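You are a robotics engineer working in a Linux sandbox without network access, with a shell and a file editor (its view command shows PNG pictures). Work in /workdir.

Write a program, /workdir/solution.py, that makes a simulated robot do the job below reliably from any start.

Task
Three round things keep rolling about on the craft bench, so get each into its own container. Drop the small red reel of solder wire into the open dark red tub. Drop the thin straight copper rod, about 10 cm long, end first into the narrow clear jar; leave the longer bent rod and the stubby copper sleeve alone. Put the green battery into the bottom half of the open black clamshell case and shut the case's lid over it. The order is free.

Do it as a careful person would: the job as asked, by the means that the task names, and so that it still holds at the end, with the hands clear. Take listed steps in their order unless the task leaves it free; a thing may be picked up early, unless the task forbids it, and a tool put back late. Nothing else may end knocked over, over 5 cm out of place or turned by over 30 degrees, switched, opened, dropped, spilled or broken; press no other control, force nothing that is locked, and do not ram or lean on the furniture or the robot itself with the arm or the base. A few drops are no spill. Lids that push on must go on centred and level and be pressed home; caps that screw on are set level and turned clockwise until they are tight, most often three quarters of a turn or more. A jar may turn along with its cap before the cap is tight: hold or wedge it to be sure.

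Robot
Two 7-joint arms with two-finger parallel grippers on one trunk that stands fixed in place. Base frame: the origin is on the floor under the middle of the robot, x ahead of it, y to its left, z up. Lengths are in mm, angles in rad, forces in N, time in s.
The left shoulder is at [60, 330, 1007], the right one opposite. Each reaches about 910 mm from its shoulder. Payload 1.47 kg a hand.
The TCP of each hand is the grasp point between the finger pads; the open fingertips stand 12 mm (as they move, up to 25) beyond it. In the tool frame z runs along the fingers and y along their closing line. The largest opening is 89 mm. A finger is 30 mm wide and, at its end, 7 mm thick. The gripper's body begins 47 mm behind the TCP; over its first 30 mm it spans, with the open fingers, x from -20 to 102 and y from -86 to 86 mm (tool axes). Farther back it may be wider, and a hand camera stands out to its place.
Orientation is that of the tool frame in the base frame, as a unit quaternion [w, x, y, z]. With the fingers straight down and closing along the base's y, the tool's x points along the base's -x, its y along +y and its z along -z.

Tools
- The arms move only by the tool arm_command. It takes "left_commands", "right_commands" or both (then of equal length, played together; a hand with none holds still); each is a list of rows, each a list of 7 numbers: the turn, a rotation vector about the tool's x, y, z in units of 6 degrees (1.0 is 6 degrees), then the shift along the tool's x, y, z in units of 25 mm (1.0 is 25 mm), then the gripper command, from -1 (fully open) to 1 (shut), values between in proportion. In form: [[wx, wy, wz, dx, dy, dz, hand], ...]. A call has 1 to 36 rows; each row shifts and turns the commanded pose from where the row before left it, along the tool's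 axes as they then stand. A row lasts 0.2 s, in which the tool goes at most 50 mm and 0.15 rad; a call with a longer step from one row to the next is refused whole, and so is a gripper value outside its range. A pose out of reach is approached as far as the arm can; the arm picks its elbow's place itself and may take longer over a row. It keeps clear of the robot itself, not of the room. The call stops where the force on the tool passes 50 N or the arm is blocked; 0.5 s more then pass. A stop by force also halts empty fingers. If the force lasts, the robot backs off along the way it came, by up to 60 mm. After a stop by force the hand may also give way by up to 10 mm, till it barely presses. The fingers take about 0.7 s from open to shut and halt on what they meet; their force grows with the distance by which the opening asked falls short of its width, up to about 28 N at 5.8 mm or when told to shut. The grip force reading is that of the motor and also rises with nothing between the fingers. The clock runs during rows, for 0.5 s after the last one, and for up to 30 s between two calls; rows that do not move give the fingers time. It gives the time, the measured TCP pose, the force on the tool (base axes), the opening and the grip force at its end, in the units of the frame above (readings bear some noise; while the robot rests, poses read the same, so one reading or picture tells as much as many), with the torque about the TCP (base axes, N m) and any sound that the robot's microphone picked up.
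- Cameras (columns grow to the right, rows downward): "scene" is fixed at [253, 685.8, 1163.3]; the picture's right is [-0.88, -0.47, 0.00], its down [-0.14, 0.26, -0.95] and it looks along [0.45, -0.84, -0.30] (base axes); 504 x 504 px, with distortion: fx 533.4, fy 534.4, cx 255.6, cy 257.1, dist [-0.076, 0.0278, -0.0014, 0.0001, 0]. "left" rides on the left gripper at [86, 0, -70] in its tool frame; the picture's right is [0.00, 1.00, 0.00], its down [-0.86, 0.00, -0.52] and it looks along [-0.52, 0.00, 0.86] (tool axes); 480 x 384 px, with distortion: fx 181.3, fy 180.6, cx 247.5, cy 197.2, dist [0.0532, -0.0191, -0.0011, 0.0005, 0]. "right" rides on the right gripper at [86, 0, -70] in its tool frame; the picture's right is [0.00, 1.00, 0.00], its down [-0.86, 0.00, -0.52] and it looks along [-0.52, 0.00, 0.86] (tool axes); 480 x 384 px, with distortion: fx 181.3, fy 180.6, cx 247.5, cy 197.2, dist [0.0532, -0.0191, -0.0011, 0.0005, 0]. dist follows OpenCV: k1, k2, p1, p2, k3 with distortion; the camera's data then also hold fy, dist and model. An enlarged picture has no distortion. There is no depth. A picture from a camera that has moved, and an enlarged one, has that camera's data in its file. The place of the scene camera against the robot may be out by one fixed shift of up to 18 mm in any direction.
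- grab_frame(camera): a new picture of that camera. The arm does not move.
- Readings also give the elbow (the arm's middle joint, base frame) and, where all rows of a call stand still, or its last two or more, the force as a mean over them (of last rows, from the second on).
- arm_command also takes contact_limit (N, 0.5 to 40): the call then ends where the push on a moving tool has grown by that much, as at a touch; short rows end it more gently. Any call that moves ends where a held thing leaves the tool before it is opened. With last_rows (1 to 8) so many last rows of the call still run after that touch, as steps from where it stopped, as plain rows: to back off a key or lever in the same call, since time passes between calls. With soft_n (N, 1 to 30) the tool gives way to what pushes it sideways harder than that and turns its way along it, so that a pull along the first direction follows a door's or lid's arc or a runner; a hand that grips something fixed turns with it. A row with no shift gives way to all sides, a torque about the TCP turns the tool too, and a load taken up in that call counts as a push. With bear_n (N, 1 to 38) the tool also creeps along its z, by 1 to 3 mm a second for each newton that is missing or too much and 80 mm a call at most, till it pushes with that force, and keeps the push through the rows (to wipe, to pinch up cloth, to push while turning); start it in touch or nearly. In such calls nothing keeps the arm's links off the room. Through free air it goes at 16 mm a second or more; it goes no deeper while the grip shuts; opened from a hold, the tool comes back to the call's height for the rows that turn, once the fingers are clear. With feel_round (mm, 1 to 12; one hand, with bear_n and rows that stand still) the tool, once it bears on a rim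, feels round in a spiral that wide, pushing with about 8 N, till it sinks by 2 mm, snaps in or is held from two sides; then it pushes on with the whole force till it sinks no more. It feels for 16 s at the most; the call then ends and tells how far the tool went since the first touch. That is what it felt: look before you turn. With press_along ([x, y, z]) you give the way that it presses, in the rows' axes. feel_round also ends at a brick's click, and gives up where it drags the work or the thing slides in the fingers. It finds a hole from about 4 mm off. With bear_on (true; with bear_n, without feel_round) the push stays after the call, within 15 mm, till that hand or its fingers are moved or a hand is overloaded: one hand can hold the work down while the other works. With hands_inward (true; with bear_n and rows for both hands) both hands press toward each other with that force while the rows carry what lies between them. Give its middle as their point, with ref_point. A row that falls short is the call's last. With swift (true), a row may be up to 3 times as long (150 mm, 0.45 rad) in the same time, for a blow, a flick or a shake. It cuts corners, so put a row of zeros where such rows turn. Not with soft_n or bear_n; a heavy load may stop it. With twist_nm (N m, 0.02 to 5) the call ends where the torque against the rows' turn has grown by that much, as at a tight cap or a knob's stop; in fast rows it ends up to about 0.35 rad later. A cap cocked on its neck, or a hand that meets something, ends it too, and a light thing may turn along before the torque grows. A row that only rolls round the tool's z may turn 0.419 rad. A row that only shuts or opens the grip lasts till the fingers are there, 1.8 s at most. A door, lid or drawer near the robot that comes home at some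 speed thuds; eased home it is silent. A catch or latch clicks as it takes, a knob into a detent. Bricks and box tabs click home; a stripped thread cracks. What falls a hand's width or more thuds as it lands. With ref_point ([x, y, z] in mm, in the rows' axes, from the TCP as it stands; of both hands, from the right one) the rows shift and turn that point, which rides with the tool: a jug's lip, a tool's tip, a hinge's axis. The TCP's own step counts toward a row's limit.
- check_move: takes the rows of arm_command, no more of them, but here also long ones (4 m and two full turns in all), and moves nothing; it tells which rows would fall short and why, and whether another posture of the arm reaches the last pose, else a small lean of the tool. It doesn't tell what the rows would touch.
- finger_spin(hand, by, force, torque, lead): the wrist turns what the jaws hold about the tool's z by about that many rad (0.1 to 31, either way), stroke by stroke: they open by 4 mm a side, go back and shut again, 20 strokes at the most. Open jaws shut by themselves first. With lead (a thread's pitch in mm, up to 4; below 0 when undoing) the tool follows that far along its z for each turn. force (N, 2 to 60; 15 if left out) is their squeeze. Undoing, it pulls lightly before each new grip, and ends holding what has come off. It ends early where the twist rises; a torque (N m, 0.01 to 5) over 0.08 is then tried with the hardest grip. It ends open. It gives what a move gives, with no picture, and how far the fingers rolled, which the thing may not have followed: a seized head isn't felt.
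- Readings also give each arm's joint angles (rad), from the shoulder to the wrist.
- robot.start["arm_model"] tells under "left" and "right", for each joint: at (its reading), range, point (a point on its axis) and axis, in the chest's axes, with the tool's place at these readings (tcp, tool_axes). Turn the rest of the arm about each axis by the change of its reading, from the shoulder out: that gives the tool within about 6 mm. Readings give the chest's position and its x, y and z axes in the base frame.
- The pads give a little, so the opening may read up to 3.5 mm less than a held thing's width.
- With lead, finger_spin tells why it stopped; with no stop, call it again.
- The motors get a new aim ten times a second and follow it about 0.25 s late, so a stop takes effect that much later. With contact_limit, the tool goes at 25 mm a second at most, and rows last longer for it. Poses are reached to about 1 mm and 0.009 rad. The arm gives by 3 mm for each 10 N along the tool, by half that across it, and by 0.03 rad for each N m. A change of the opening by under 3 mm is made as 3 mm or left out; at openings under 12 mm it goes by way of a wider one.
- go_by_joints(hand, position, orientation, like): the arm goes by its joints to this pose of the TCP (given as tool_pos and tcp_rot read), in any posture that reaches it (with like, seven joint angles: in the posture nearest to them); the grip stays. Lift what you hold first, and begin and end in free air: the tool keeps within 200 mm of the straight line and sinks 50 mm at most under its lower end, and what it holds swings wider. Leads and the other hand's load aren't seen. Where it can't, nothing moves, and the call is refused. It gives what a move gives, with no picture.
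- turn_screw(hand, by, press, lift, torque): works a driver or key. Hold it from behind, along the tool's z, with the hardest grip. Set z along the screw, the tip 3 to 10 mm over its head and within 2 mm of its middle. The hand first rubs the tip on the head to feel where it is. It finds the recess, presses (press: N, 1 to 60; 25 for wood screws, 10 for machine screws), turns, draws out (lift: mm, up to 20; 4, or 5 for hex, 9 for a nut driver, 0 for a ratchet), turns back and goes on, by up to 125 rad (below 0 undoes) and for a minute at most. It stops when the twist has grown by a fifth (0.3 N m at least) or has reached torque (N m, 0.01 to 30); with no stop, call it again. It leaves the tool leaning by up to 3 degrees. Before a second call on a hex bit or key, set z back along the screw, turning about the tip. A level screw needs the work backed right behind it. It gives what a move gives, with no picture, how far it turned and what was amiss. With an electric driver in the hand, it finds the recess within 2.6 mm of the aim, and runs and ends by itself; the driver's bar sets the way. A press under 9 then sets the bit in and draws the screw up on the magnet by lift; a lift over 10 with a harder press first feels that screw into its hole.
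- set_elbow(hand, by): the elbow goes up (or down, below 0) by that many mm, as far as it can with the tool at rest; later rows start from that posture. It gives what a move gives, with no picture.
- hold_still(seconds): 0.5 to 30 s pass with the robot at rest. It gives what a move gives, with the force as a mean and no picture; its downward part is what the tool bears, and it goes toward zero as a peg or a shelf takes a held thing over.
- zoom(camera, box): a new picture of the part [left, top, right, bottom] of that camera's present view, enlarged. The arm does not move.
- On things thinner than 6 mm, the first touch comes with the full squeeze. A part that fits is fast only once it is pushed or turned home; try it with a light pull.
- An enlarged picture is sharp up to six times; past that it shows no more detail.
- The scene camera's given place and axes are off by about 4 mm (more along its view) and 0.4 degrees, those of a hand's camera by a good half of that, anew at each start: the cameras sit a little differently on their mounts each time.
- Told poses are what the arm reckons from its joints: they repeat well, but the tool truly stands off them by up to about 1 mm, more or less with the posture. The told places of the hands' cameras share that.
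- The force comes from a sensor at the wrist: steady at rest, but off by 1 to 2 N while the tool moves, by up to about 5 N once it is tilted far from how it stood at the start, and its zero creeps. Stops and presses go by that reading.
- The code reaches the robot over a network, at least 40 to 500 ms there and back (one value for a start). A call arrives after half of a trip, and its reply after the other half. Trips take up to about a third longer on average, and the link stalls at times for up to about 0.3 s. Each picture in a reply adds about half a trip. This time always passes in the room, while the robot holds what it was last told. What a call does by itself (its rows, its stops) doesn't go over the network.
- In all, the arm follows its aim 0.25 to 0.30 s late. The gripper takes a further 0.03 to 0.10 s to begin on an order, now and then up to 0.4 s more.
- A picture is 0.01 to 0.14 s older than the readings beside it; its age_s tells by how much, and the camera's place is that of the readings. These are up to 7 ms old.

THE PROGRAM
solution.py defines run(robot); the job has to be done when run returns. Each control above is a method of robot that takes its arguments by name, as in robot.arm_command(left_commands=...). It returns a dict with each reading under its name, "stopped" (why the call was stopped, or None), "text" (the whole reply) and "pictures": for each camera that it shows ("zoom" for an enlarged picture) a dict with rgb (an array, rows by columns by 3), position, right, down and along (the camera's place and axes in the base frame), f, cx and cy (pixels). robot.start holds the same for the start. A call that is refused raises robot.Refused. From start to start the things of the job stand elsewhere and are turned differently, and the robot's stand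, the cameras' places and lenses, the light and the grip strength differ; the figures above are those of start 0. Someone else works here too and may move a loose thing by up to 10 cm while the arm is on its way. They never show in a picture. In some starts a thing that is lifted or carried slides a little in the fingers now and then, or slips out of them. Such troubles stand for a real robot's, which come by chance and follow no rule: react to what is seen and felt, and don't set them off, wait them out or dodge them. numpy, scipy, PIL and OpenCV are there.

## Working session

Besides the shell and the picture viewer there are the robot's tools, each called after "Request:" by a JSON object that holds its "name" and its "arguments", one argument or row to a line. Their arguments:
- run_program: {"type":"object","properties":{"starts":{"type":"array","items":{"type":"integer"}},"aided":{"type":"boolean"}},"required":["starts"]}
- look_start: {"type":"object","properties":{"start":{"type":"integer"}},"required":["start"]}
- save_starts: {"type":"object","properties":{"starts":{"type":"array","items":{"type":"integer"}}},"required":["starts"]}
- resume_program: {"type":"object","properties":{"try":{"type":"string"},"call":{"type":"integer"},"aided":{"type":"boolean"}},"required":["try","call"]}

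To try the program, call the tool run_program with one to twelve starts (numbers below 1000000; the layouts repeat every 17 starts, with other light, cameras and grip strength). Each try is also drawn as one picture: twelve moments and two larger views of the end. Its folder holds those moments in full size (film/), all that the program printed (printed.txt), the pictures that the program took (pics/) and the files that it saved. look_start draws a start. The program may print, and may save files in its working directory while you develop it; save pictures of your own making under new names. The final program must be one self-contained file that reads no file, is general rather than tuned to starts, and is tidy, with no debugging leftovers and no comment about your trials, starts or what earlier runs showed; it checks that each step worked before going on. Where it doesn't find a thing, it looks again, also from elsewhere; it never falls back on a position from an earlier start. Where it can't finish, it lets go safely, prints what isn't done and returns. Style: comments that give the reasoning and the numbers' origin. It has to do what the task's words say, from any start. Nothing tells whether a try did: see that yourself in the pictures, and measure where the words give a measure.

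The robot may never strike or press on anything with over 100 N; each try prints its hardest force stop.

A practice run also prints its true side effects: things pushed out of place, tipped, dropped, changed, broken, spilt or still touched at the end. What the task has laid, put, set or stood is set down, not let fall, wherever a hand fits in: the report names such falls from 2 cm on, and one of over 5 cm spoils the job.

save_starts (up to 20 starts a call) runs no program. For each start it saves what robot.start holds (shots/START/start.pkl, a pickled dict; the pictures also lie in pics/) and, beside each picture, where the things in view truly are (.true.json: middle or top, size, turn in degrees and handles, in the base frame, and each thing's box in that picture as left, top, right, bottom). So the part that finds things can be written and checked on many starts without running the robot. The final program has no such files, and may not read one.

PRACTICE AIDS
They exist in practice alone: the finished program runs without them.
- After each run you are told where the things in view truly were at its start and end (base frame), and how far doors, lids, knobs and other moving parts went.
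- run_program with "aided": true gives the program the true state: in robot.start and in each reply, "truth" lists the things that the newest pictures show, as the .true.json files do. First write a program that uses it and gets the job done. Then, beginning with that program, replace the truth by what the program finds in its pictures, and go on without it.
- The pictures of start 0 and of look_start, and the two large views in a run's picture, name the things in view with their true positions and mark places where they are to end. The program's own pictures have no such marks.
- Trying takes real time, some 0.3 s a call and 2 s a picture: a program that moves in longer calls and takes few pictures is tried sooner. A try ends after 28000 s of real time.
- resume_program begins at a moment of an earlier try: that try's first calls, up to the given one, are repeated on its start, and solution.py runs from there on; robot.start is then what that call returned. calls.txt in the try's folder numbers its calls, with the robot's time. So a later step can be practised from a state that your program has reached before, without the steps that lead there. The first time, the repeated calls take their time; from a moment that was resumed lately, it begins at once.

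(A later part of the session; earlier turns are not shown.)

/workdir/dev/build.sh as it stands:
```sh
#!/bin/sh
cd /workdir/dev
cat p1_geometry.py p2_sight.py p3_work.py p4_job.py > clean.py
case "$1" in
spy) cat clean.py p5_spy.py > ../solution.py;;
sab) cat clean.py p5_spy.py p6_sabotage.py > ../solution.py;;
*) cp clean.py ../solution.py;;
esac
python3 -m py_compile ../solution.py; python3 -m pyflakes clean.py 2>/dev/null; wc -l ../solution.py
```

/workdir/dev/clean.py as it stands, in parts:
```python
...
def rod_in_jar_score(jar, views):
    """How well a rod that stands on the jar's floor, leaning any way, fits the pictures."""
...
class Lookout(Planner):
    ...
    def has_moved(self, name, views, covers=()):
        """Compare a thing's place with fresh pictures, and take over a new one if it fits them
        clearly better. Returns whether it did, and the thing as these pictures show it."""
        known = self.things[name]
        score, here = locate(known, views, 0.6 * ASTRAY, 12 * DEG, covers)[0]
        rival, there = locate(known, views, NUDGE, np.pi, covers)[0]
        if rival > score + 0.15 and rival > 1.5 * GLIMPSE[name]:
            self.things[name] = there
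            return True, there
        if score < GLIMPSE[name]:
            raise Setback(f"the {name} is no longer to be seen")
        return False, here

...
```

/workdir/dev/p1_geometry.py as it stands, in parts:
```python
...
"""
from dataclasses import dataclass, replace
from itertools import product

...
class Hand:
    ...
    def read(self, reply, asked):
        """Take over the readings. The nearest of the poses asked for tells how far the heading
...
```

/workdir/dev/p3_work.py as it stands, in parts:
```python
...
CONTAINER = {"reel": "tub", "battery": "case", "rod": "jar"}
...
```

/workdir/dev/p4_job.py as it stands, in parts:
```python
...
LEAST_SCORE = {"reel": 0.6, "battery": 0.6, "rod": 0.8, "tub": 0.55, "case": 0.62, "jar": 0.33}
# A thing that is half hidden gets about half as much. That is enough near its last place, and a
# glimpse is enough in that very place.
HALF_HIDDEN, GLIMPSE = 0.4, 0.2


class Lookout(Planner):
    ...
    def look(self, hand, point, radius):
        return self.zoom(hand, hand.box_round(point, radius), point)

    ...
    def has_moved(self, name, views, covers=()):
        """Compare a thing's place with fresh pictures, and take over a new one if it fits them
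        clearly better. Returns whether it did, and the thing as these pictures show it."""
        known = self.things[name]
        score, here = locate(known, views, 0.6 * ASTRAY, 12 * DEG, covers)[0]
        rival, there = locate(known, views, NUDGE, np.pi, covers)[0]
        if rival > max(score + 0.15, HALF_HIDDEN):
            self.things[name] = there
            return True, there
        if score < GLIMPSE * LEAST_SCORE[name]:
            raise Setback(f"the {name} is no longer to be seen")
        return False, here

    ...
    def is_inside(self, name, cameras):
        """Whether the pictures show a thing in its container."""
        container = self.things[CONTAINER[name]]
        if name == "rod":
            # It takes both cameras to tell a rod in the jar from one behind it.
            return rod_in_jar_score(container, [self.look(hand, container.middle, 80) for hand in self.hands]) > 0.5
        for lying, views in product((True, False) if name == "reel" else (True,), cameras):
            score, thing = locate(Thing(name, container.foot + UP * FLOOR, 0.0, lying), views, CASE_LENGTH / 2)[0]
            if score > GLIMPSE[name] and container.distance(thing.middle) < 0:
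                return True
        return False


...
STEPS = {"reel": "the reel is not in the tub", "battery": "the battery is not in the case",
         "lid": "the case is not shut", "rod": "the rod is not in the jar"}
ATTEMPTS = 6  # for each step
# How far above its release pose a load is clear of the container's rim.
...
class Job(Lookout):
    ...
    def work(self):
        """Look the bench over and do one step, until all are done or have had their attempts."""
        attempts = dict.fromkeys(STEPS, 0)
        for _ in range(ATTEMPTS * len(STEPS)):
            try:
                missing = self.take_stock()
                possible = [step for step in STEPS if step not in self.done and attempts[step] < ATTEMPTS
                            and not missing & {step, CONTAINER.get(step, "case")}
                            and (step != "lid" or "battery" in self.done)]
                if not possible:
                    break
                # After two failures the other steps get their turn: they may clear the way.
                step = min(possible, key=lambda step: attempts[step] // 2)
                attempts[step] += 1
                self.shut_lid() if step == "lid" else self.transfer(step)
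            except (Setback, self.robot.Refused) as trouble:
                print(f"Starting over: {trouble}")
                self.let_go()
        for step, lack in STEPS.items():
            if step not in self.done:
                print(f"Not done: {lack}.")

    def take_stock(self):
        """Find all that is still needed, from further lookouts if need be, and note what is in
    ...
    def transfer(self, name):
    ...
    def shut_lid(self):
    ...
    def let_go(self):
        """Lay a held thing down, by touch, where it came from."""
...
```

```bash
cd /workdir/dev; cat -n p3_work.py; cat p5_spy.py; cat p6_sabotage.py
```

```text
     1	
     2	
     3	# ---------------------------------------------------------------------------------------------
     4	# Planning
     5	# ---------------------------------------------------------------------------------------------
     6	
     7	CONTAINER = {"reel": "tub", "battery": "case", "rod": "jar"}
     8	HOVER = 70.0  # the last look before a grasp is taken from this far above it
     9	CLUTTER = 40.0  # the tools that lie about on the bench are all lower than this
    10	ROD_GRIP = 13.0  # the pads bite this far from the rod's end, so that most of it hangs free
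    11	ROOM = 5.0  # that a grasp should leave to other things: the error of their places
    12	TUB_SHIFT = 28.0  # makes room for a finger, and stays well within the 50 mm that count as in place
    13	LID_PUSH_RADIUS = 78.0  # from the hinge: on the flat of the lid's back, with good leverage
    14	
    15	
    16	@dataclass
    17	class Style:
    18	    """A way to take a thing, wherever it lies."""
    19	    turn: float  # of the hand's heading from the thing's bearing
    20	    lean: float  # toward the heading
    21	    roll: float  # sideways
    22	    slack: float  # how much wider than the thing the jaws are opened
    23	    shift: float  # of the bite from the thing's middle, toward the heading
    24	
    25	
    26	class Planner:
    27	    """Knows where the things are, and works out grasps, release poses and routes among them."""
    28	
    29	    def __init__(self):
    30	        self.bench = None  # height of the bench top
    31	        self.things = {}
    32	
    33	    def gaps(self, centres, radii, skip=(), hollow=None):
    34	        """The least gap between each set of balls and the things."""
    35	        gaps = np.full(centres.shape[:-1], 200.0)
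    36	        for name, thing in self.things.items():
    37	            if name not in skip:
    38	                gaps = np.minimum(gaps, thing.distance(centres, name == hollow) - radii)
    39	        return gaps.min(axis=-1)
    40	
    41	    def route(self, start, goal, balls, skip=(), margin=18.0):
    42	        """Straight from start to goal as seen from above, and only as high as needed to clear
    43	        everything: what slips out of a low hand does not fall far."""
    44	        poses = np.array([start] + between(start, goal, 30, 0.26))
    45	        centres = np.array([to_base(pose, balls[:, :3]) for pose in poses])
    46	        raised = centres[:, None] + np.arange(0.0, 260.0, 8.0)[:, None, None] * UP
    47	        free = self.gaps(raised, balls[:, 3], skip) >= margin
    48	        free &= (raised[..., 2] - balls[:, 3]).min(axis=-1) >= self.bench + CLUTTER
    49	        lifts = 8.0 * np.logical_or.accumulate(~free[:, ::-1], axis=1).sum(axis=1)
    50	        # The neighbours of a raised pose are raised too, so that the legs between them are clear.
    51	        needed = ndimage.maximum_filter1d((poses[:, 2] + lifts) * (lifts > 0), 3)
    52	        poses[:, 2] = np.maximum(poses[:, 2], needed)
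    53	        return list(poses) + [goal]
    54	
    55	    def cost(self, hand, pose, balls, skip=(), hollow=None, room=1.0):
    56	        """How unwelcome a working pose is for lack of reach or room; infinite if it won't do."""
    57	        spare = min(hand.spare_reach(pose), hand.spare_reach(shifted(pose, UP * HOVER)))
    58	        if spare < 4 or abs(pose[5] - hand.bearing_to(pose)) > 190 * DEG:
    59	            return np.inf
    60	        centres = to_base(pose, balls[:, :3])
    61	        body_height = (centres[:, 2] - balls[:, 3])[balls[:, 2] < -40].min() - self.bench
    62	        gap = min(self.gaps(centres, balls[:, 3], skip, hollow), body_height - 10)
    63	        if gap < room:
    64	            return np.inf
    65	        return 0.5 * max(0, 30 - spare) + 0.15 * max(0, 16 - gap) ** 2
    66	
    67	    def grasp_cost(self, hand, thing, style, room):
    68	        """The cost of a grasp, or of the way to it along the fingers if that is more."""
    69	        pose, load = self.grasp(thing, style)
    70	        balls, worst = hand_balls(load.width + style.slack), 0.0
    71	        for height in (0, HOVER / 2, HOVER):
    72	            if worst < np.inf:
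    73	                worst = max(worst, self.cost(hand, drawn_back(pose, height), balls, (thing.name,), room=room))
    74	        return worst
    75	
    76	    @staticmethod
    77	    def grasp(thing, style):
    78	        """The pose with the open fingers' lowest corner on the bench, and the load it yields."""
    79	        radius, length = thing.size
    80	        width = length if thing.name == "reel" and thing.lying else 2 * radius
    81	        heading = thing.bearing + style.turn
    82	        pose = leaning(heading, style.lean, style.roll)
    83	        axes = axes_of(pose)
    84	        # A leaning finger reaches lowest with one corner, and a thin thing is pinched there.
    85	        corner = {"rod": 12, "battery": 7, "reel": 0}[thing.name] * np.clip(style.lean / (20 * DEG), -1, 1)
    86	        bite = np.array([-corner, 0, fingertip(width) - min(thing.middle[2] - thing.foot[2], 14)])
    87	        # The rod's free end lies on the camera's side, away from the body of a leaning hand.
    88	        axis = level(heading) if thing.name == "rod" else thing.axis
    89	        pose[:3] = thing.middle - axes @ bite + level(heading) * style.shift
    90	        pose[2] += thing.foot[2] - lowest_fingertip(pose, width + style.slack)
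    91	        # The fingertips advance as they close, so the hand rises by as much before it shuts. The
    92	        # reel is taken 5 mm higher still, so that it reaches deeper into the tub.
    93	        advance = thing.foot[2] - lowest_fingertip(pose, width)
    94	        origin = shifted(pose, UP * (advance + {"rod": 0.3, "battery": 1.0, "reel": 5.0}[thing.name]))
    95	        return pose, Load(thing.name, to_tool(origin, thing.middle), axis @ axes, width, origin)
    96	
    97	    @staticmethod
    98	    def styles(hand, thing, cramped=False):
    99	        """(cost, style): little lean gives the fuller bite, and the camera should face outward,
   100	        where it sees the work and the wrist is far from its stops. Jaws that leave 12 mm a side
   101	        allow for three times the camera's error; half of that has to do where room is short. The
   102	        upper finger of a rolled hand has to get below the thing's middle, which limits the roll."""
   103	        outward = hand.bearing_to(thing.foot) - thing.bearing
   104	        if thing.lying:
   105	            first = np.pi / 2 if thing.name == "reel" else 0.0
   106	            turns = [outward + wrap(first + half - outward) for half in (0, np.pi)]
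   107	        else:
   108	            turns = outward + np.arange(-90, 91, 30) * DEG
   109	        leans, slacks = (-20, -10, 0, 10, 17, 24, 31, 38, 45), (24, 13)
   110	        rolls = (-20, -10, 0, 10, 20) if thing.name == "battery" else (0,)
   111	        shifts = (ROD_GRIP - ROD_LENGTH / 2 if thing.name == "rod" else 0.0,)
   112	        if cramped:
   113	            leans, rolls = range(-45, 61, 15), (-20, 0, 20) if thing.name == "battery" else (-4, 0, 4)
   114	            shifts = np.linspace(-1, 1, 5) * (thing.size[1] / 2 - 7) if thing.name != "reel" else shifts
   115	        for turn, lean, roll, slack, shift in product(turns, leans, rolls, slacks, shifts):
   116	            cost = 0.4 * abs(lean) + 0.5 * abs(roll) + 0.1 * abs(turn - outward) / DEG + 2 * (24 - slack)
   117	            yield cost, Style(turn, lean * DEG, roll * DEG, slack, shift)
   118	
   119	    def releases(self, hand, load):
   120	        """(cost, pose) of the ways to bring the load down into its container, best first."""
   121	        ways = {"reel": self.reel_releases, "battery": self.battery_releases, "rod": self.rod_releases}
   122	        return cheapest(ways[load.name](hand, load, self.things[CONTAINER[load.name]]))
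   123	
   124	    def reel_releases(self, hand, load, tub):
   125	        # The finger links meet the rim when the TCP is about 37 mm below it.
   126	        level_lean = np.arctan2(load.axis[0], -load.axis[2]) if abs(load.axis[2]) > 0.7 else 0.0
   127	        for turn, lean in product((-60, -30, 0, 30, 60), (0, 10, 17, 24, 31)):
   128	            pose = placed(leaning(hand.bearing_to(tub.foot) + turn * DEG, lean * DEG), [0, 0, -20], tub.foot)
   129	            pose[2] = tub.foot[2] + TUB_HEIGHT - 37
   130	            cost = self.cost(hand, pose, hand_balls(load.width), skip=("tub", "reel"))
   131	            yield cost + 0.1 * abs(turn) + 0.2 * lean + 0.5 * abs(lean - level_lean / DEG), pose
   132	
   133	    def battery_releases(self, hand, load, case):
   134	        # The battery goes down level, with the hand clear of the walls and of the open lid.
   135	        balls = np.vstack([hand_balls(load.width + 12), load.balls()])
   136	        lean = wrap(np.arctan2(load.axis[2], load.axis[0]), np.pi)
   137	        along, front = level(case.bearing), level(case.bearing + np.pi / 2)
   138	        for turn, roll, ahead, aside in product(range(-60, 61, 20), (-12, 0, 12), (-35, 0, 35), (0, 12)):
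   139	            place = case.foot + ahead * along + aside * front + UP * (FLOOR + BATTERY_RADIUS)
   140	            pose = placed(leaning(hand.bearing_to(case.foot) + turn * DEG, lean, roll * DEG), load.middle, place)
   141	            cost = self.cost(hand, pose, balls, skip=("battery",), hollow="case")
   142	            yield cost + 0.05 * abs(turn) + 0.3 * abs(roll) + 0.05 * abs(ahead), pose
   143	
   144	    def rod_releases(self, hand, load, jar):
   145	        # The rod hangs straight down when the tool leans by the angle between rod and fingers,
   146	        # with the camera underneath. The fingers end just above the jar's rim. The jar also has
   147	        # room for a slant of 16 degrees about the middle of the 70 mm that go in.
   148	        lean = np.arctan2(load.axis[0], load.axis[2])
   149	        for turn, roll, slant, short in product(range(-60, 61, 15), (-np.pi, np.pi), (-16, -8, 0, 8, 16), (0, 15)):
   150	            pose = leaning(hand.bearing_to(jar.foot) + turn * DEG, lean - slant * DEG)
   151	            pose[5] += roll
   152	            pose = placed(pose, load.free_end - 35 * load.axis, jar.foot)
   153	            pose[2] += jar.foot[2] + JAR_HEIGHT + 2 + short - lowest_fingertip(pose, load.width)
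   154	            cost = self.cost(hand, pose, hand_balls(load.width + 16), skip=("jar", "rod"))
   155	            winding = abs(pose[5] - hand.bearing_to(pose)) / DEG
   156	            yield cost + 0.1 * abs(turn) + abs(slant) + short + 0.3 * max(0, winding - 165), pose
   157	
   158	    def transfers(self, hands, thing):
   159	        """(cost, hand, style, release pose) for taking a thing to its container, best first."""
   160	        options = []
   161	        for hand in hands:
   162	            releases = {}  # by lean, which decides how the thing sits in the hand
   163	            for cost, style in self.styles(hand, thing):
   164	                cost += self.grasp_cost(hand, thing, style, ROOM)
   165	                if cost < np.inf:
   166	                    if style.lean not in releases:
   167	                        releases[style.lean] = self.releases(hand, self.grasp(thing, style)[1])[:2]
   168	                    options += [(cost + extra, hand, style, pose) for extra, pose in releases[style.lean]]
   169	        return cheapest(options)
   170	
   171	    def rescues(self, hands, thing, home, room):
   172	        """The same for a thing that has come to lie too close to a container: it is taken any way
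   173	        there is room for and laid at `home`, turned as far toward that bearing as the hand can."""
   174	        turn = wrap(home.bearing - thing.bearing, np.pi)
   175	        places = [replace(thing, foot=np.array([*home.foot[:2], self.bench]), bearing=thing.bearing + share * turn)
   176	                  for share in (1, 0.5, 0)]
   177	        places = [(ways[0][0], place) for place in places for ways in [self.transfers(hands, place)] if ways]
   178	        options = []
   179	        for hand in hands:
   180	            for cost, style in self.styles(hand, thing, cramped=True):
   181	                cost += self.grasp_cost(hand, thing, style, room)
   182	                for onward, place in places if cost < np.inf else ():
   183	                    load = self.grasp(place, style)[1]
   184	                    balls = np.vstack([hand_balls(load.width + style.slack), load.balls()])
   185	                    extra = onward / 2 + self.cost(hand, load.origin, balls, (thing.name,))
   186	                    options.append((cost + extra, hand, style, load.origin))
   187	        return cheapest(options)
   188	
   189	    def tub_pushes(self, hands, goal):
   190	        """(cost, hand, poses): the shut fingers go into the tub and slide it to the goal by its
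   191	        wall, at a height that clears the reel."""
   192	        tub = self.things["tub"]
   193	        options = []
   194	        for hand, lean in product(hands, (0, 10, 20, 30)):
   195	            pose = leaning(hand.bearing_to(tub.foot), lean * DEG)
   196	            way = unit(goal - tub.foot)
   197	            to_wall = 58 - np.abs(way @ axes_of(pose))[:2] @ [15, 7]  # inner radius less half the fingers
   198	            poses = [placed(pose, [0, 0, fingertip(0)], place + UP * 62) for place in (tub.foot, goal + way * to_wall)]
   199	            options.append((lean + max(self.cost(hand, pose, hand_balls(0), ("tub",)) for pose in poses), hand, poses))
   200	        return cheapest(options)
   201	
   202	    def lid_pushes(self, hands):
   203	        """(cost, hand, poses): the shut fingers' tip comes up to the open lid from behind and
   204	        goes round the hinge with it, to 8 mm above where its back lies when shut."""
   205	        case = self.things["case"]
   206	        stages = [(LID_OPEN, 35)] + [(angle, 8) for angle in np.linspace(LID_OPEN, 0, 11)]
   207	        options = []
   208	        for hand, turn, lean, ahead in product(hands, range(-60, 61, 20), (10, 20, 30, 40), (-35, 0, 35)):
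   209	            heading = hand.bearing_to(case.foot) + turn * DEG
   210	            arc = []
   211	            for angle, gap in stages:
   212	                hinge, axes = case.lid_frame(angle)
   213	                place = hinge + np.array([ahead, LID_PUSH_RADIUS, LID_DEPTH + gap]) @ axes
   214	                arc.append(placed(leaning(heading, lean * DEG), [-15, 0, fingertip(0)], place))
   215	            cost = (self.cost(hand, arc[0], hand_balls(0))
   216	                    + max(self.cost(hand, pose, hand_balls(0), skip=("case",)) for pose in (arc[5], arc[-1])))
   217	            crosswise = abs(wrap(heading - case.bearing, np.pi)) / DEG
   218	            options.append((cost + 0.2 * lean + 0.2 * crosswise + 0.1 * abs(ahead), hand, arc))
   219	        return cheapest(options)
   220	
   221	
   222	def cheapest(options):
   223	    """The options that will do, by their cost, which is their first item."""
   224	    return sorted((option for option in options if option[0] < np.inf), key=lambda option: option[0])


import pickle, time, inspect
NAMES={'reel':'solder wire reel','tub':'dark red tub','battery':'rechargeable battery','rod':'short copper rod','jar':'clear parts jar','case':'shell case'}
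class Spy:
    """logs every call; the truth is only printed, never used"""
    def __init__(s,robot):
        s.r=robot; s.start=robot.start; s.Refused=robot.Refused; s.truth={}; s.n=0; s.log=[]; s.last=robot.start; s.note(robot.start,'start',{})
    def note(s,r,name,kw):
        if 'left_tool_pos' in r: s.last=r
        for t in r.get('truth',[]):
            o=s.truth.get(t['name']); s.truth[t['name']]=t
            if o and 'centre' in t and np.linalg.norm(np.subtract(o['centre'],t['centre']))>3 and 'lid' not in t['name'] and min(np.linalg.norm(np.subtract(t['centre'],s.last[h+'_tool_pos']))/(75 if 'rod' in t['name'] else 40)+10*(s.last[h+'_grip_force']<10)+10*(s.last[h+'_gripper_width']<2) for h in('left','right'))>1:
                say('   MOVED',t['name'],o['centre'],'->',t['centre'],t.get('yaw'),t.get('tilt'))
        if r.get('stopped') and 'as much as was asked' not in r['stopped']: print('   STOPPED',s.n,r['stopped'])
        if r.get('heard'): say('   HEARD',r['heard'])
        if r.get('pictures'): s.log.append(dict(n=s.n,tag=[f.function for f in inspect.stack(0)[2:9]],kw=kw,pictures=r['pictures'],truth=dict(s.truth),state={k:v for k,v in s.last.items() if k not in('pictures','truth','text','arm_model')}))
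    def __getattr__(s,name):
        def call(**kw):
            s.n+=1; r=getattr(s.r,name)(**kw); s.note(r,name,kw); return r
        return call
SPY=None; NOTES=[]
def say(*a): NOTES.append(f"{SPY.n if SPY else 0} "+' '.join(map(str,a)))
def err(t):
    T=SPY.truth.get(NAMES[t.name])
    if not T: return np.round(t.foot[:2])
    return np.round(t.foot[:2]-T.get('centre',T.get('top'))[:2]).astype(int)
_locate=locate
def locate(thing,views,reach,*a,**k):
    r=_locate(thing,views,reach,*a,**k); s,t=r[0]
    far=max([s2 for s2,t2 in r if np.linalg.norm(t2.foot-t.foot)>ASTRAY],default=0)
    say(' loc',inspect.stack(0)[1].function,t.name,'lying' if t.lying else '',len(views),int(reach),f'{s:.2f} next {far:.2f}',err(t),round(t.bearing/DEG)); return r
_held=locate_held_rod
def locate_held_rod(load,pose,views):
    s,l=_held(load,pose,views); T=SPY.truth.get(NAMES['rod'])
    say(' held',f'{s:.2f}','tip change',np.round(l.free_end-load.free_end),'angle',round(np.arctan2(l.axis[2],l.axis[0])/DEG),'err',np.round(to_base(pose,l.middle)-T['centre']) if T else '',T and (T['yaw'],T['tilt'])); return s,l
_injar=rod_in_jar_score
def rod_in_jar_score(j,v):
    s=_injar(j,v); say(' injar',round(s,2)); return s
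_feel=Hand.feel
def feel(self,goal,*a,**k):
    t=_feel(self,goal,*a,**k); say(' feel',inspect.stack(0)[1].function,self.name,t,'dz',round(self.pose[2]-goal[2],1),'tip',round(lowest_fingertip(self.pose,self.width),1),'w',self.width,np.round(self.pose[3:]/DEG)); return t
Hand.feel=feel
_cf=Hand.can_follow
def cf(self,path):
    r=_cf(self,path)
    if not r: say(' cannot',inspect.stack(0)[1].function,self.name,np.round(path[-1][:3]),np.round(path[-1][3:]/DEG))
    return r
Hand.can_follow=cf
_lg=Job.let_go
def lg(self):
    import sys; say('SETBACK',sys.exc_info()[1]); _lg(self)
Job.let_go=lg
_approach=Job.approach
def approach(self,thing,options):
    w=_approach(self,thing,options)
    say(' approach',thing.name,len(options),w and (w[0].name,[round(x/DEG) for x in(w[1].turn,w[1].lean,w[1].roll)],w[1].slack,round(w[1].shift))); return w
Job.approach=approach
def run(robot):
    global SPY
    SPY=Spy(robot)
    try: Job(SPY).work()
    finally:
        pickle.dump(SPY.log,open('log.pkl','wb')); open('notes.txt','w').write('\n'.join(NOTES)+'\n')


# dev only: puts things into awkward places before their turn (uses the truth for the set-up alone)
_transfer=Job.transfer
RNG=None; DONE=set()
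def body(t):
    rad,L=t.size
    if t.name=='reel': return np.array([[*t.middle,27.]])
    return np.array([[*(t.middle+t.axis*s),rad] for s in np.linspace(rad-L/2,L/2-rad,9)])
def awkward(self,name):
    home=self.things[name]
    for _ in range(200):
        goal=home.foot+level(RNG.uniform(0,2*np.pi))*RNG.uniform(60,100); turn=RNG.uniform(-np.pi/2,np.pi/2)
        for share in np.linspace(0,1,50):
            u=replace(home,foot=home.foot+share*(goal-home.foot),bearing=home.bearing+turn*share)
            b=body(u); g=min((o.distance(b[:,:3])-b[:,3]).min() for k,o in self.things.items() if k!=name)
            if g<2: break
            last=u; gap=g
        if gap<25 and not self.transfers(self.hands,last): return last
def transfer(self,name):
    global RNG
    if RNG is None: RNG=np.random.default_rng(int(SPY.start['pictures']['left']['rgb'].sum()))
    if name in('battery','rod') and name not in DONE:
        DONE.add(name); home=self.things[name]; T=awkward(self,name); tub0=np.array(SPY.truth[NAMES['tub']]['centre'])
        opts=[(c,h,s,self.grasp(T,s)[1].origin) for c,h,s,_ in self.rescues(self.hands,T,home,-18)]
        opts=[o for o in opts if self.grasp_cost(o[1],home,o[2],3)<np.inf]
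        way=self.approach(home,opts)
        print('SABOTAGE',name,np.round(T.foot[:2]),round(T.bearing/DEG),bool(way))
        if way:
            hand,style,goal=way; self.pick_up(hand,name,style)
            goal=self.grasp(replace(T,foot=np.array([*T.foot[:2],self.bench])),style)[1].origin
            hand.move(self.route(hand.pose,drawn_back(goal,70),hand.balls(),(name,)),100); hand.follow([shifted(goal,UP*1.5)],25)
            hand.release(6); hand.follow([drawn_back(hand.pose,70)],60)
            self.survey(*LOOKOUTS[0]); d=(tub0-SPY.truth[NAMES['tub']]['centre'])*[1,1,0]
            if np.linalg.norm(d)>3:
                hand=self.hands[0]; hand.opening=0; c=np.array([*SPY.truth[NAMES['tub']]['centre'][:2],self.bench])
                p=placed(leaning(bearing_of(d)+(np.pi if d[0]<0 else 0),0),[0,0,25],c+UP*60)
                hand.move(self.route(hand.pose,shifted(p,UP*50),hand.balls())); hand.follow([p,shifted(p,unit(d)*(np.linalg.norm(d)+45)),p,shifted(p,UP*60)],40)
                self.survey(*LOOKOUTS[0])
            print('   now',SPY.truth[NAMES[name]]['centre'],SPY.truth[NAMES[name]]['yaw'],'tub',SPY.truth[NAMES['tub']]['centre'],'nudged',np.round(-d[:2]),'call',SPY.n); say('SABOTAGED')
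            return
    _transfer(self,name)
Job.transfer=transfer
```

```bash
cd /workdir/dev; python3 - <<'EOF'
import re
p='p4_job.py'; s=open(p).read()
s=s.replace('''# A thing that is half hidden gets about half as much. That is enough near its last place, and a
# glimpse is enough in that very place.
HALF_HIDDEN, GLIMPSE = 0.4, 0.2
''','''HALF_HIDDEN = 0.4  # of the 0.8 or so in full view; enough for a loose thing near its last place
# In the very place where a thing should be, a glimpse is enough. A container is hidden more, by
# the hand above it.
GLIMPSE = dict.fromkeys(CONTAINER, 0.27) | dict.fromkeys(CONTAINER.values(), 0.15)
''')
s=s.replace("if score < GLIMPSE * LEAST_SCORE[name]:","if score < GLIMPSE[name]:")
s=s.replace('''            return rod_in_jar_score(container, [self.look(hand, container.middle, 80) for hand in self.hands]) > 0.5
''','''            views = [self.look(hand, container.middle, 80) for hand in self.hands]
            return rod_in_jar_score(container, views) > HALF_HIDDEN
''')
old=s[s.index("        attempts = dict.fromkeys(STEPS, 0)"):s.index("        for step, lack in STEPS.items():")]
new='''        attempts, failures = Counter(), Counter()
        for _ in range(ATTEMPTS * len(STEPS)):
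            step = None
            try:
                missing = self.take_stock()
                possible = [step for step in STEPS if step not in self.done and attempts[step] < ATTEMPTS
                            and not missing & {step, CONTAINER.get(step, "case")}
                            and (step != "lid" or "battery" in self.done)]
                if not possible:
                    break
                # After two failures the other steps get their turn: they may clear the way.
                step = min(possible, key=lambda step: failures[step] // 2)
                attempts[step] += 1
                self.shut_lid() if step == "lid" else self.transfer(step)
            except (Setback, self.robot.Refused) as trouble:
                print(f"Starting over: {trouble}")
                failures[step] += 1
                self.let_go()
'''
s=s.replace(old,new)
s=s.replace("ATTEMPTS = 6  # for each step","ATTEMPTS = 8  # for each step")
open(p,'w').write(s)
p='p1_geometry.py'; s=open(p).read()
s=s.replace("from dataclasses import dataclass, replace\n","from collections import Counter\nfrom dataclasses import dataclass, replace\n")
open(p,'w').write(s)
EOF
python3 --version; ./build.sh; sed -n 155,185p p4_job.py; ls /workdir; ls /workdir/tries 2>/dev/null | tail -5
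```

```text
Python 3.13.15
1296 ../solution.py
        super().__init__(robot)
        self.done = set()
        self.lid_pushed = False
        self.lowest_touch = np.inf

    def work(self):
        """Look the bench over and do one step, until all are done or have had their attempts."""
        attempts, failures = Counter(), Counter()
        for _ in range(ATTEMPTS * len(STEPS)):
            step = None
            try:
                missing = self.take_stock()
                possible = [step for step in STEPS if step not in self.done and attempts[step] < ATTEMPTS
                            and not missing & {step, CONTAINER.get(step, "case")}
                            and (step != "lid" or "battery" in self.done)]
                if not possible:
                    break
                # After two failures the other steps get their turn: they may clear the way.
                step = min(possible, key=lambda step: failures[step] // 2)
                attempts[step] += 1
                self.shut_lid() if step == "lid" else self.transfer(step)
            except (Setback, self.robot.Refused) as trouble:
                print(f"Starting over: {trouble}")
                failures[step] += 1
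                self.let_go()
        for step, lack in STEPS.items():
            if step not in self.done:
                print(f"Not done: {lack}.")

    def take_stock(self):
        """Find all that is still needed, from further lookouts if need be, and note what is in
__pycache__
dev
pics
runs
shots
solution.py
start0
```

Request:
{"name": "run_program", "arguments": {
  "starts": [200,201,202,203,204,205,206,207,208,209,210,211]
}}

```text
start 200: the program ran to its end; ended at 286 s after 151 calls; force stops 0; side effects: none; picture: runs/015_start200/film.png
truly, at the start (base frame, mm): solder wire reel middle [609.0, 55.0, 739.0], turned 180.0 degrees; dark red tub middle [740.0, 250.0, 767.0], turned 180.0 degrees; rechargeable battery middle [610.0, 190.0, 732.0], turned 180.0 degrees; shell case top [746.0, -36.0, 727.0], turned -162.0 degrees; short copper rod middle [680.0, 115.0, 728.0], turned 180.0 degrees; clear parts jar middle [800.0, 120.0, 771.0], turned 180.0 degrees; clamshell case lid middle [771.0, -114.0, 809.0], turned to 95.0 degrees (shut 0.0, open 95.0); copper sleeve middle [630.0, -190.0, 729.0], turned 180.0 degrees
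truly, at the end (base frame, mm): solder wire reel middle [742.0, 252.0, 743.0], turned -135.0 degrees; dark red tub middle [740.0, 250.0, 767.0], turned 180.0 degrees; rechargeable battery middle [741.0, -32.0, 734.0], turned 152.0 degrees; short copper rod middle [802.0, 120.0, 779.0], turned -105.0 degrees; clear parts jar middle [800.0, 120.0, 771.0], turned 180.0 degrees; clamshell case lid middle [746.0, -35.0, 779.0], turned to -0.0 degrees (shut 0.0, open 95.0); copper sleeve middle [630.0, -190.0, 729.0], turned 180.0 degrees; pliers middle [698.0, -303.0, 731.0], turned -175.0 degrees; cross screwdriver middle [670.0, -400.0, 738.0], turned -176.0 degrees; black clamshell case middle [746.0, -36.0, 739.0], turned -162.0 degrees; grey bench mat middle [802.0, 353.0, 724.0], turned 180.0 degrees
truly, parts that move: clamshell case lid turns from 0 (shut) to 95 (open) degrees: 95 at the start, -0 to 95 on the way, -0 at the end
Starting over: the reel slipped out of the fingers

start 201: the program ran to its end; ended at 260 s after 136 calls; force stops 0; side effects: none; picture: runs/015_start201/film.png
truly, at the start (base frame, mm): solder wire reel middle [659.0, 5.0, 739.0], turned 180.0 degrees; dark red tub middle [790.0, 200.0, 767.0], turned 180.0 degrees; rechargeable battery middle [660.0, 140.0, 732.0], turned 180.0 degrees; shell case top [796.0, -86.0, 727.0], turned -162.0 degrees; short copper rod middle [730.0, 65.0, 728.0], turned 180.0 degrees; clear parts jar middle [850.0, 70.0, 771.0], turned 180.0 degrees; clamshell case lid middle [821.0, -164.0, 809.0], turned to 95.0 degrees (shut 0.0, open 95.0); copper sleeve middle [680.0, -240.0, 729.0], turned 180.0 degrees
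truly, at the end (base frame, mm): solder wire reel middle [805.0, 193.0, 743.0], turned -166.0 degrees; dark red tub middle [791.0, 200.0, 767.0], turned -179.0 degrees; rechargeable battery middle [787.0, -76.0, 734.0], turned 159.0 degrees; short copper rod middle [859.0, 75.0, 779.0], turned 17.0 degrees; clear parts jar middle [850.0, 70.0, 771.0], turned 180.0 degrees; clamshell case lid middle [796.0, -85.0, 779.0], turned to -0.0 degrees (shut 0.0, open 95.0); copper sleeve middle [680.0, -240.0, 729.0], turned 180.0 degrees; pliers middle [748.0, -353.0, 731.0], turned -175.0 degrees; black clamshell case middle [796.0, -86.0, 739.0], turned -162.0 degrees; cross screwdriver middle [720.0, -450.0, 738.0], turned -176.0 degrees
truly, parts that move: clamshell case lid turns from 0 (shut) to 95 (open) degrees: 95 at the start, -0 to 95 on the way, -0 at the end

start 202: the program ran to its end; ended at 315 s after 129 calls; force stops 0; side effects: none; picture: runs/015_start202/film.png
truly, at the start (base frame, mm): solder wire reel middle [659.0, -45.0, 739.0], turned -180.0 degrees; dark red tub middle [790.0, 150.0, 767.0], turned -180.0 degrees; rechargeable battery middle [660.0, 90.0, 732.0], turned -180.0 degrees; shell case top [796.0, -136.0, 727.0], turned -162.0 degrees; short copper rod middle [730.0, 15.0, 728.0], turned -180.0 degrees; clear parts jar middle [850.0, 20.0, 771.0], turned -180.0 degrees; clamshell case lid middle [821.0, -213.0, 809.0], turned to 95.0 degrees (shut 0.0, open 95.0)
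truly, at the end (base frame, mm): solder wire reel middle [798.0, 144.0, 743.0], turned -164.0 degrees; dark red tub middle [791.0, 148.0, 767.0], turned 178.0 degrees; rechargeable battery middle [786.0, -135.0, 734.0], turned 155.0 degrees; shell case top [796.0, -136.0, 727.0], turned -162.0 degrees; short copper rod middle [855.0, 20.0, 779.0], turned -87.0 degrees; clear parts jar middle [850.0, 20.0, 771.0], turned -180.0 degrees; clamshell case lid middle [796.0, -135.0, 779.0], turned to -0.0 degrees (shut 0.0, open 95.0); copper sleeve middle [680.0, -290.0, 729.0], turned -180.0 degrees; black clamshell case middle [796.0, -136.0, 739.0], turned -162.0 degrees; pliers middle [748.0, -402.0, 731.0], turned -175.0 degrees; grey bench mat middle [852.0, 253.0, 724.0], turned -180.0 degrees
truly, parts that move: clamshell case lid turns from 0 (shut) to 95 (open) degrees: 95 at the start, -0 to 95 on the way, -0 at the end

start 203: the program ran to its end; ended at 271 s after 132 calls; force stops 0; side effects: none; picture: runs/015_start203/film.png
truly, at the start (base frame, mm): solder wire reel middle [659.0, 55.0, 739.0], turned 180.0 degrees; dark red tub middle [790.0, 250.0, 767.0], turned 180.0 degrees; rechargeable battery middle [660.0, 190.0, 732.0], turned 180.0 degrees; shell case top [796.0, -36.0, 727.0], turned -162.0 degrees; short copper rod middle [730.0, 115.0, 728.0], turned 180.0 degrees; clear parts jar middle [850.0, 120.0, 771.0], turned 180.0 degrees; clamshell case lid middle [821.0, -114.0, 809.0], turned to 95.0 degrees (shut 0.0, open 95.0); copper sleeve middle [680.0, -190.0, 729.0], turned 180.0 degrees
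truly, at the end (base frame, mm): solder wire reel middle [790.0, 250.0, 743.0], turned -161.0 degrees; dark red tub middle [790.0, 250.0, 767.0], turned 180.0 degrees; rechargeable battery middle [755.0, -46.0, 734.0], turned 154.0 degrees; shell case top [796.0, -36.0, 727.0], turned -162.0 degrees; short copper rod middle [854.0, 121.0, 779.0], turned -100.0 degrees; clear parts jar middle [850.0, 120.0, 771.0], turned 180.0 degrees; clamshell case lid middle [796.0, -35.0, 779.0], turned to -0.0 degrees (shut 0.0, open 95.0); copper sleeve middle [680.0, -190.0, 729.0], turned 180.0 degrees; pliers middle [748.0, -303.0, 731.0], turned -175.0 degrees; cross screwdriver middle [720.0, -400.0, 738.0], turned -176.0 degrees; black clamshell case middle [796.0, -36.0, 739.0], turned -162.0 degrees
truly, parts that move: clamshell case lid turns from 0 (shut) to 95 (open) degrees: 95 at the start, -0 to 95 on the way, -0 at the end

start 204: the program ran to its end; ended at 269 s after 132 calls; force stops 0; side effects: none; picture: runs/015_start204/film.png
truly, at the start (base frame, mm): solder wire reel middle [609.0, -45.0, 739.0], turned 180.0 degrees; dark red tub middle [740.0, 150.0, 767.0], turned 180.0 degrees; rechargeable battery middle [610.0, 90.0, 732.0], turned 180.0 degrees; shell case top [746.0, -136.0, 727.0], turned -162.0 degrees; short copper rod middle [680.0, 15.0, 728.0], turned 180.0 degrees; clear parts jar middle [800.0, 20.0, 771.0], turned 180.0 degrees; clamshell case lid middle [770.0, -214.0, 809.0], turned to 95.0 degrees (shut 0.0, open 95.0); copper sleeve middle [630.0, -290.0, 729.0], turned 180.0 degrees
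truly, at the end (base frame, mm): solder wire reel middle [751.0, 151.0, 743.0], turned -161.0 degrees; dark red tub middle [741.0, 150.0, 767.0], turned -179.0 degrees; rechargeable battery middle [739.0, -140.0, 734.0], turned -124.0 degrees; short copper rod middle [809.0, 17.0, 779.0], turned -19.0 degrees; clear parts jar middle [800.0, 20.0, 771.0], turned 180.0 degrees; clamshell case lid middle [746.0, -135.0, 779.0], turned to -0.0 degrees (shut 0.0, open 95.0); copper sleeve middle [630.0, -290.0, 729.0], turned 180.0 degrees; black clamshell case middle [746.0, -136.0, 739.0], turned -162.0 degrees; pliers middle [698.0, -403.0, 731.0], turned -175.0 degrees; grey bench mat middle [802.0, 253.0, 724.0], turned 180.0 degrees; cross screwdriver middle [670.0, -500.0, 738.0], turned -176.0 degrees; bent copper rod middle [839.0, 293.0, 727.0], turned 176.0 degrees
truly, parts that move: clamshell case lid turns from 0 (shut) to 95 (open) degrees: 95 at the start, -0 to 95 on the way, -0 at the end

start 205: the program ran to its end; ended at 214 s after 130 calls; force stops 0; side effects: none; picture: runs/015_start205/film.png
truly, at the start (base frame, mm): solder wire reel middle [609.0, -95.0, 739.0], turned 180.0 degrees; dark red tub middle [740.0, 100.0, 767.0], turned 180.0 degrees; rechargeable battery middle [610.0, 40.0, 732.0], turned 180.0 degrees; shell case top [746.0, -186.0, 727.0], turned -162.0 degrees; short copper rod middle [680.0, -35.0, 728.0], turned 180.0 degrees; clear parts jar middle [800.0, -30.0, 771.0], turned 180.0 degrees; clamshell case lid middle [770.0, -264.0, 809.0], turned to 95.0 degrees (shut 0.0, open 95.0)
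truly, at the end (base frame, mm): solder wire reel middle [746.0, 98.0, 743.0], turned -162.0 degrees; dark red tub middle [740.0, 100.0, 767.0], turned 180.0 degrees; rechargeable battery middle [743.0, -192.0, 734.0], turned -129.0 degrees; short copper rod middle [803.0, -33.0, 779.0], turned -85.0 degrees; clear parts jar middle [800.0, -30.0, 771.0], turned 180.0 degrees; clamshell case lid middle [746.0, -185.0, 779.0], turned to -0.0 degrees (shut 0.0, open 95.0); copper sleeve middle [630.0, -340.0, 729.0], turned 180.0 degrees; black clamshell case middle [746.0, -186.0, 739.0], turned -162.0 degrees; grey bench mat middle [802.0, 203.0, 724.0], turned 180.0 degrees; pliers middle [698.0, -453.0, 731.0], turned -175.0 degrees; bent copper rod middle [839.0, 243.0, 727.0], turned 176.0 degrees
truly, parts that move: clamshell case lid turns from 0 (shut) to 95 (open) degrees: 95 at the start, -0 to 95 on the way, -0 at the end

start 206: the program ran to its end; ended at 241 s after 129 calls; force stops 0; side effects: none; picture: runs/015_start206/film.png
truly, at the start (base frame, mm): solder wire reel middle [609.0, -45.0, 739.0], turned 180.0 degrees; dark red tub middle [740.0, 150.0, 767.0], turned 180.0 degrees; rechargeable battery middle [610.0, 90.0, 732.0], turned 180.0 degrees; shell case top [746.0, -136.0, 727.0], turned -162.0 degrees; short copper rod middle [680.0, 15.0, 728.0], turned 180.0 degrees; clear parts jar middle [800.0, 20.0, 771.0], turned 180.0 degrees; clamshell case lid middle [770.0, -214.0, 809.0], turned to 95.0 degrees (shut 0.0, open 95.0)
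truly, at the end (base frame, mm): solder wire reel middle [747.0, 147.0, 743.0], turned -162.0 degrees; dark red tub middle [740.0, 149.0, 767.0], turned -180.0 degrees; rechargeable battery middle [744.0, -142.0, 734.0], turned -124.0 degrees; short copper rod middle [803.0, 19.0, 779.0], turned -104.0 degrees; clear parts jar middle [800.0, 20.0, 771.0], turned 180.0 degrees; clamshell case lid middle [746.0, -135.0, 779.0], turned to -0.0 degrees (shut 0.0, open 95.0); copper sleeve middle [630.0, -290.0, 729.0], turned 180.0 degrees; black clamshell case middle [746.0, -136.0, 739.0], turned -162.0 degrees; pliers middle [698.0, -403.0, 731.0], turned -175.0 degrees; grey bench mat middle [802.0, 253.0, 724.0], turned 180.0 degrees; cross screwdriver middle [670.0, -500.0, 738.0], turned -176.0 degrees; bent copper rod middle [839.0, 293.0, 727.0], turned 176.0 degrees
truly, parts that move: clamshell case lid turns from 0 (shut) to 95 (open) degrees: 95 at the start, -0 to 95 on the way, -0 at the end

start 207: the program ran to its end; ended at 242 s after 129 calls; force stops 0; side effects: none; picture: runs/015_start207/film.png
truly, at the start (base frame, mm): solder wire reel middle [609.0, -45.0, 739.0], turned 180.0 degrees; dark red tub middle [740.0, 150.0, 767.0], turned 180.0 degrees; rechargeable battery middle [610.0, 90.0, 732.0], turned 180.0 degrees; shell case top [746.0, -136.0, 727.0], turned -162.0 degrees; short copper rod middle [680.0, 15.0, 728.0], turned 180.0 degrees; clear parts jar middle [800.0, 20.0, 771.0], turned 180.0 degrees; clamshell case lid middle [770.0, -214.0, 809.0], turned to 95.0 degrees (shut 0.0, open 95.0); copper sleeve middle [630.0, -290.0, 729.0], turned 180.0 degrees
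truly, at the end (base frame, mm): solder wire reel middle [739.0, 142.0, 743.0], turned -163.0 degrees; dark red tub middle [741.0, 147.0, 767.0], turned 178.0 degrees; rechargeable battery middle [741.0, -140.0, 734.0], turned -124.0 degrees; short copper rod middle [801.0, 17.0, 779.0], turned -110.0 degrees; clear parts jar middle [800.0, 20.0, 771.0], turned 180.0 degrees; clamshell case lid middle [746.0, -135.0, 779.0], turned to -0.0 degrees (shut 0.0, open 95.0); copper sleeve middle [630.0, -290.0, 729.0], turned 180.0 degrees; black clamshell case middle [746.0, -136.0, 739.0], turned -162.0 degrees; pliers middle [698.0, -403.0, 731.0], turned -175.0 degrees; grey bench mat middle [802.0, 253.0, 724.0], turned 180.0 degrees; cross screwdriver middle [670.0, -500.0, 738.0], turned -176.0 degrees; 35 mm steel nail middle [679.0, 496.0, 728.0], turned 180.0 degrees
truly, parts that move: clamshell case lid turns from 0 (shut) to 95 (open) degrees: 95 at the start, -0 to 95 on the way, -0 at the end

start 208: the program ran to its end; ended at 284 s after 155 calls; force stops 0; side effects: none; picture: runs/015_start208/film.png
truly, at the start (base frame, mm): solder wire reel middle [609.0, -45.0, 739.0], turned -180.0 degrees; dark red tub middle [740.0, 150.0, 767.0], turned -180.0 degrees; rechargeable battery middle [610.0, 90.0, 732.0], turned -180.0 degrees; shell case top [746.0, -136.0, 727.0], turned -162.0 degrees; short copper rod middle [680.0, 15.0, 728.0], turned -180.0 degrees; clear parts jar middle [800.0, 20.0, 771.0], turned -180.0 degrees; clamshell case lid middle [771.0, -213.0, 809.0], turned to 95.0 degrees (shut 0.0, open 95.0)
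truly, at the end (base frame, mm): solder wire reel middle [743.0, 155.0, 743.0], turned -160.0 degrees; dark red tub middle [745.0, 152.0, 767.0], turned -174.0 degrees; rechargeable battery middle [706.0, -140.0, 734.0], turned 146.0 degrees; short copper rod middle [790.0, 22.0, 779.0], turned -159.0 degrees; clear parts jar middle [800.0, 20.0, 771.0], turned -180.0 degrees; clamshell case lid middle [746.0, -135.0, 779.0], turned to -0.0 degrees (shut 0.0, open 95.0); copper sleeve middle [630.0, -290.0, 729.0], turned -180.0 degrees; black clamshell case middle [746.0, -136.0, 739.0], turned -162.0 degrees; pliers middle [698.0, -402.0, 731.0], turned -175.0 degrees; grey bench mat middle [802.0, 253.0, 724.0], turned -180.0 degrees; cross screwdriver middle [670.0, -500.0, 738.0], turned -176.0 degrees; bent copper rod middle [839.0, 294.0, 727.0], turned 176.0 degrees
truly, parts that move: clamshell case lid turns from 0 (shut) to 95 (open) degrees: 95 at the start, -0 to 95 on the way, -0 at the end
Starting over: the fingers missed the battery

start 209: the program ran to its end; ended at 270 s after 129 calls; force stops 0; side effects: none; picture: runs/015_start209/film.png
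truly, at the start (base frame, mm): solder wire reel middle [609.0, -45.0, 739.0], turned 180.0 degrees; dark red tub middle [740.0, 150.0, 767.0], turned 180.0 degrees; rechargeable battery middle [610.0, 90.0, 732.0], turned 180.0 degrees; shell case top [746.0, -136.0, 727.0], turned -162.0 degrees; short copper rod middle [680.0, 15.0, 728.0], turned 180.0 degrees; clear parts jar middle [800.0, 20.0, 771.0], turned 180.0 degrees; clamshell case lid middle [770.0, -214.0, 809.0], turned to 95.0 degrees (shut 0.0, open 95.0); copper sleeve middle [630.0, -290.0, 729.0], turned 180.0 degrees
truly, at the end (base frame, mm): solder wire reel middle [732.0, 150.0, 743.0], turned -131.0 degrees; dark red tub middle [740.0, 149.0, 767.0], turned -180.0 degrees; rechargeable battery middle [747.0, -137.0, 734.0], turned -124.0 degrees; shell case top [746.0, -136.0, 727.0], turned -162.0 degrees; short copper rod middle [804.0, 22.0, 779.0], turned -90.0 degrees; clear parts jar middle [800.0, 20.0, 771.0], turned 180.0 degrees; clamshell case lid middle [746.0, -135.0, 779.0], turned to -0.0 degrees (shut 0.0, open 95.0); copper sleeve middle [630.0, -290.0, 729.0], turned 180.0 degrees; black clamshell case middle [746.0, -136.0, 739.0], turned -162.0 degrees; pliers middle [698.0, -403.0, 731.0], turned -175.0 degrees; grey bench mat middle [802.0, 253.0, 724.0], turned 180.0 degrees; cross screwdriver middle [670.0, -500.0, 738.0], turned -176.0 degrees; bent copper rod middle [839.0, 293.0, 727.0], turned 176.0 degrees
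truly, parts that move: clamshell case lid turns from 0 (shut) to 95 (open) degrees: 95 at the start, -0 to 95 on the way, -0 at the end

start 210: the program ran to its end; ended at 235 s after 129 calls; force stops 0; side effects: none; picture: runs/015_start210/film.png
truly, at the start (base frame, mm): solder wire reel middle [609.0, -45.0, 739.0], turned 180.0 degrees; dark red tub middle [740.0, 150.0, 767.0], turned 180.0 degrees; rechargeable battery middle [610.0, 90.0, 732.0], turned 180.0 degrees; shell case top [746.0, -136.0, 727.0], turned -162.0 degrees; short copper rod middle [680.0, 15.0, 728.0], turned 180.0 degrees; clear parts jar middle [800.0, 20.0, 771.0], turned 180.0 degrees; clamshell case lid middle [770.0, -214.0, 809.0], turned to 95.0 degrees (shut 0.0, open 95.0); copper sleeve middle [630.0, -290.0, 729.0], turned 180.0 degrees
truly, at the end (base frame, mm): solder wire reel middle [757.0, 148.0, 743.0], turned -171.0 degrees; dark red tub middle [741.0, 149.0, 767.0], turned 179.0 degrees; rechargeable battery middle [740.0, -140.0, 734.0], turned -124.0 degrees; shell case top [746.0, -136.0, 727.0], turned -162.0 degrees; short copper rod middle [809.0, 19.0, 779.0], turned 13.0 degrees; clear parts jar middle [800.0, 20.0, 771.0], turned 180.0 degrees; clamshell case lid middle [746.0, -135.0, 779.0], turned to -0.0 degrees (shut 0.0, open 95.0); copper sleeve middle [630.0, -290.0, 729.0], turned 180.0 degrees; black clamshell case middle [746.0, -136.0, 739.0], turned -162.0 degrees; pliers middle [698.0, -403.0, 731.0], turned -175.0 degrees; grey bench mat middle [802.0, 253.0, 724.0], turned 180.0 degrees; cross screwdriver middle [670.0, -500.0, 738.0], turned -176.0 degrees; bent copper rod middle [839.0, 293.0,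 727.0], turned 176.0 degrees
truly, parts that move: clamshell case lid turns from 0 (shut) to 95 (open) degrees: 95 at the start, -0 to 95 on the way, -0 at the end

start 211: the program ran to its end; ended at 278 s after 157 calls; force stops 0; side effects: none; picture: runs/015_start211/film.png
truly, at the start (base frame, mm): solder wire reel middle [609.0, -95.0, 739.0], turned 180.0 degrees; dark red tub middle [740.0, 100.0, 767.0], turned 180.0 degrees; rechargeable battery middle [610.0, 40.0, 732.0], turned 180.0 degrees; shell case top [746.0, -186.0, 727.0], turned -162.0 degrees; short copper rod middle [680.0, -35.0, 728.0], turned 180.0 degrees; clear parts jar middle [800.0, -30.0, 771.0], turned 180.0 degrees; clamshell case lid middle [770.0, -264.0, 809.0], turned to 95.0 degrees (shut 0.0, open 95.0); copper sleeve middle [630.0, -340.0, 729.0], turned 180.0 degrees
truly, at the end (base frame, mm): solder wire reel middle [737.0, 106.0, 743.0], turned -161.0 degrees; dark red tub middle [741.0, 101.0, 767.0], turned -180.0 degrees; rechargeable battery middle [711.0, -185.0, 734.0], turned 145.0 degrees; short copper rod middle [797.0, -29.0, 779.0], turned -108.0 degrees; clear parts jar middle [800.0, -30.0, 771.0], turned 180.0 degrees; clamshell case lid middle [746.0, -185.0, 779.0], turned to -0.0 degrees (shut 0.0, open 95.0); copper sleeve middle [630.0, -340.0, 729.0], turned 180.0 degrees; black clamshell case middle [746.0, -186.0, 739.0], turned -162.0 degrees; grey bench mat middle [802.0, 203.0, 724.0], turned 180.0 degrees; pliers middle [698.0, -453.0, 731.0], turned -175.0 degrees; bent copper rod middle [839.0, 243.0, 727.0], turned 176.0 degrees
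truly, parts that move: clamshell case lid turns from 0 (shut) to 95 (open) degrees: 95 at the start, -0 to 95 on the way, -0 at the end
Starting over: the fingers missed the battery
```

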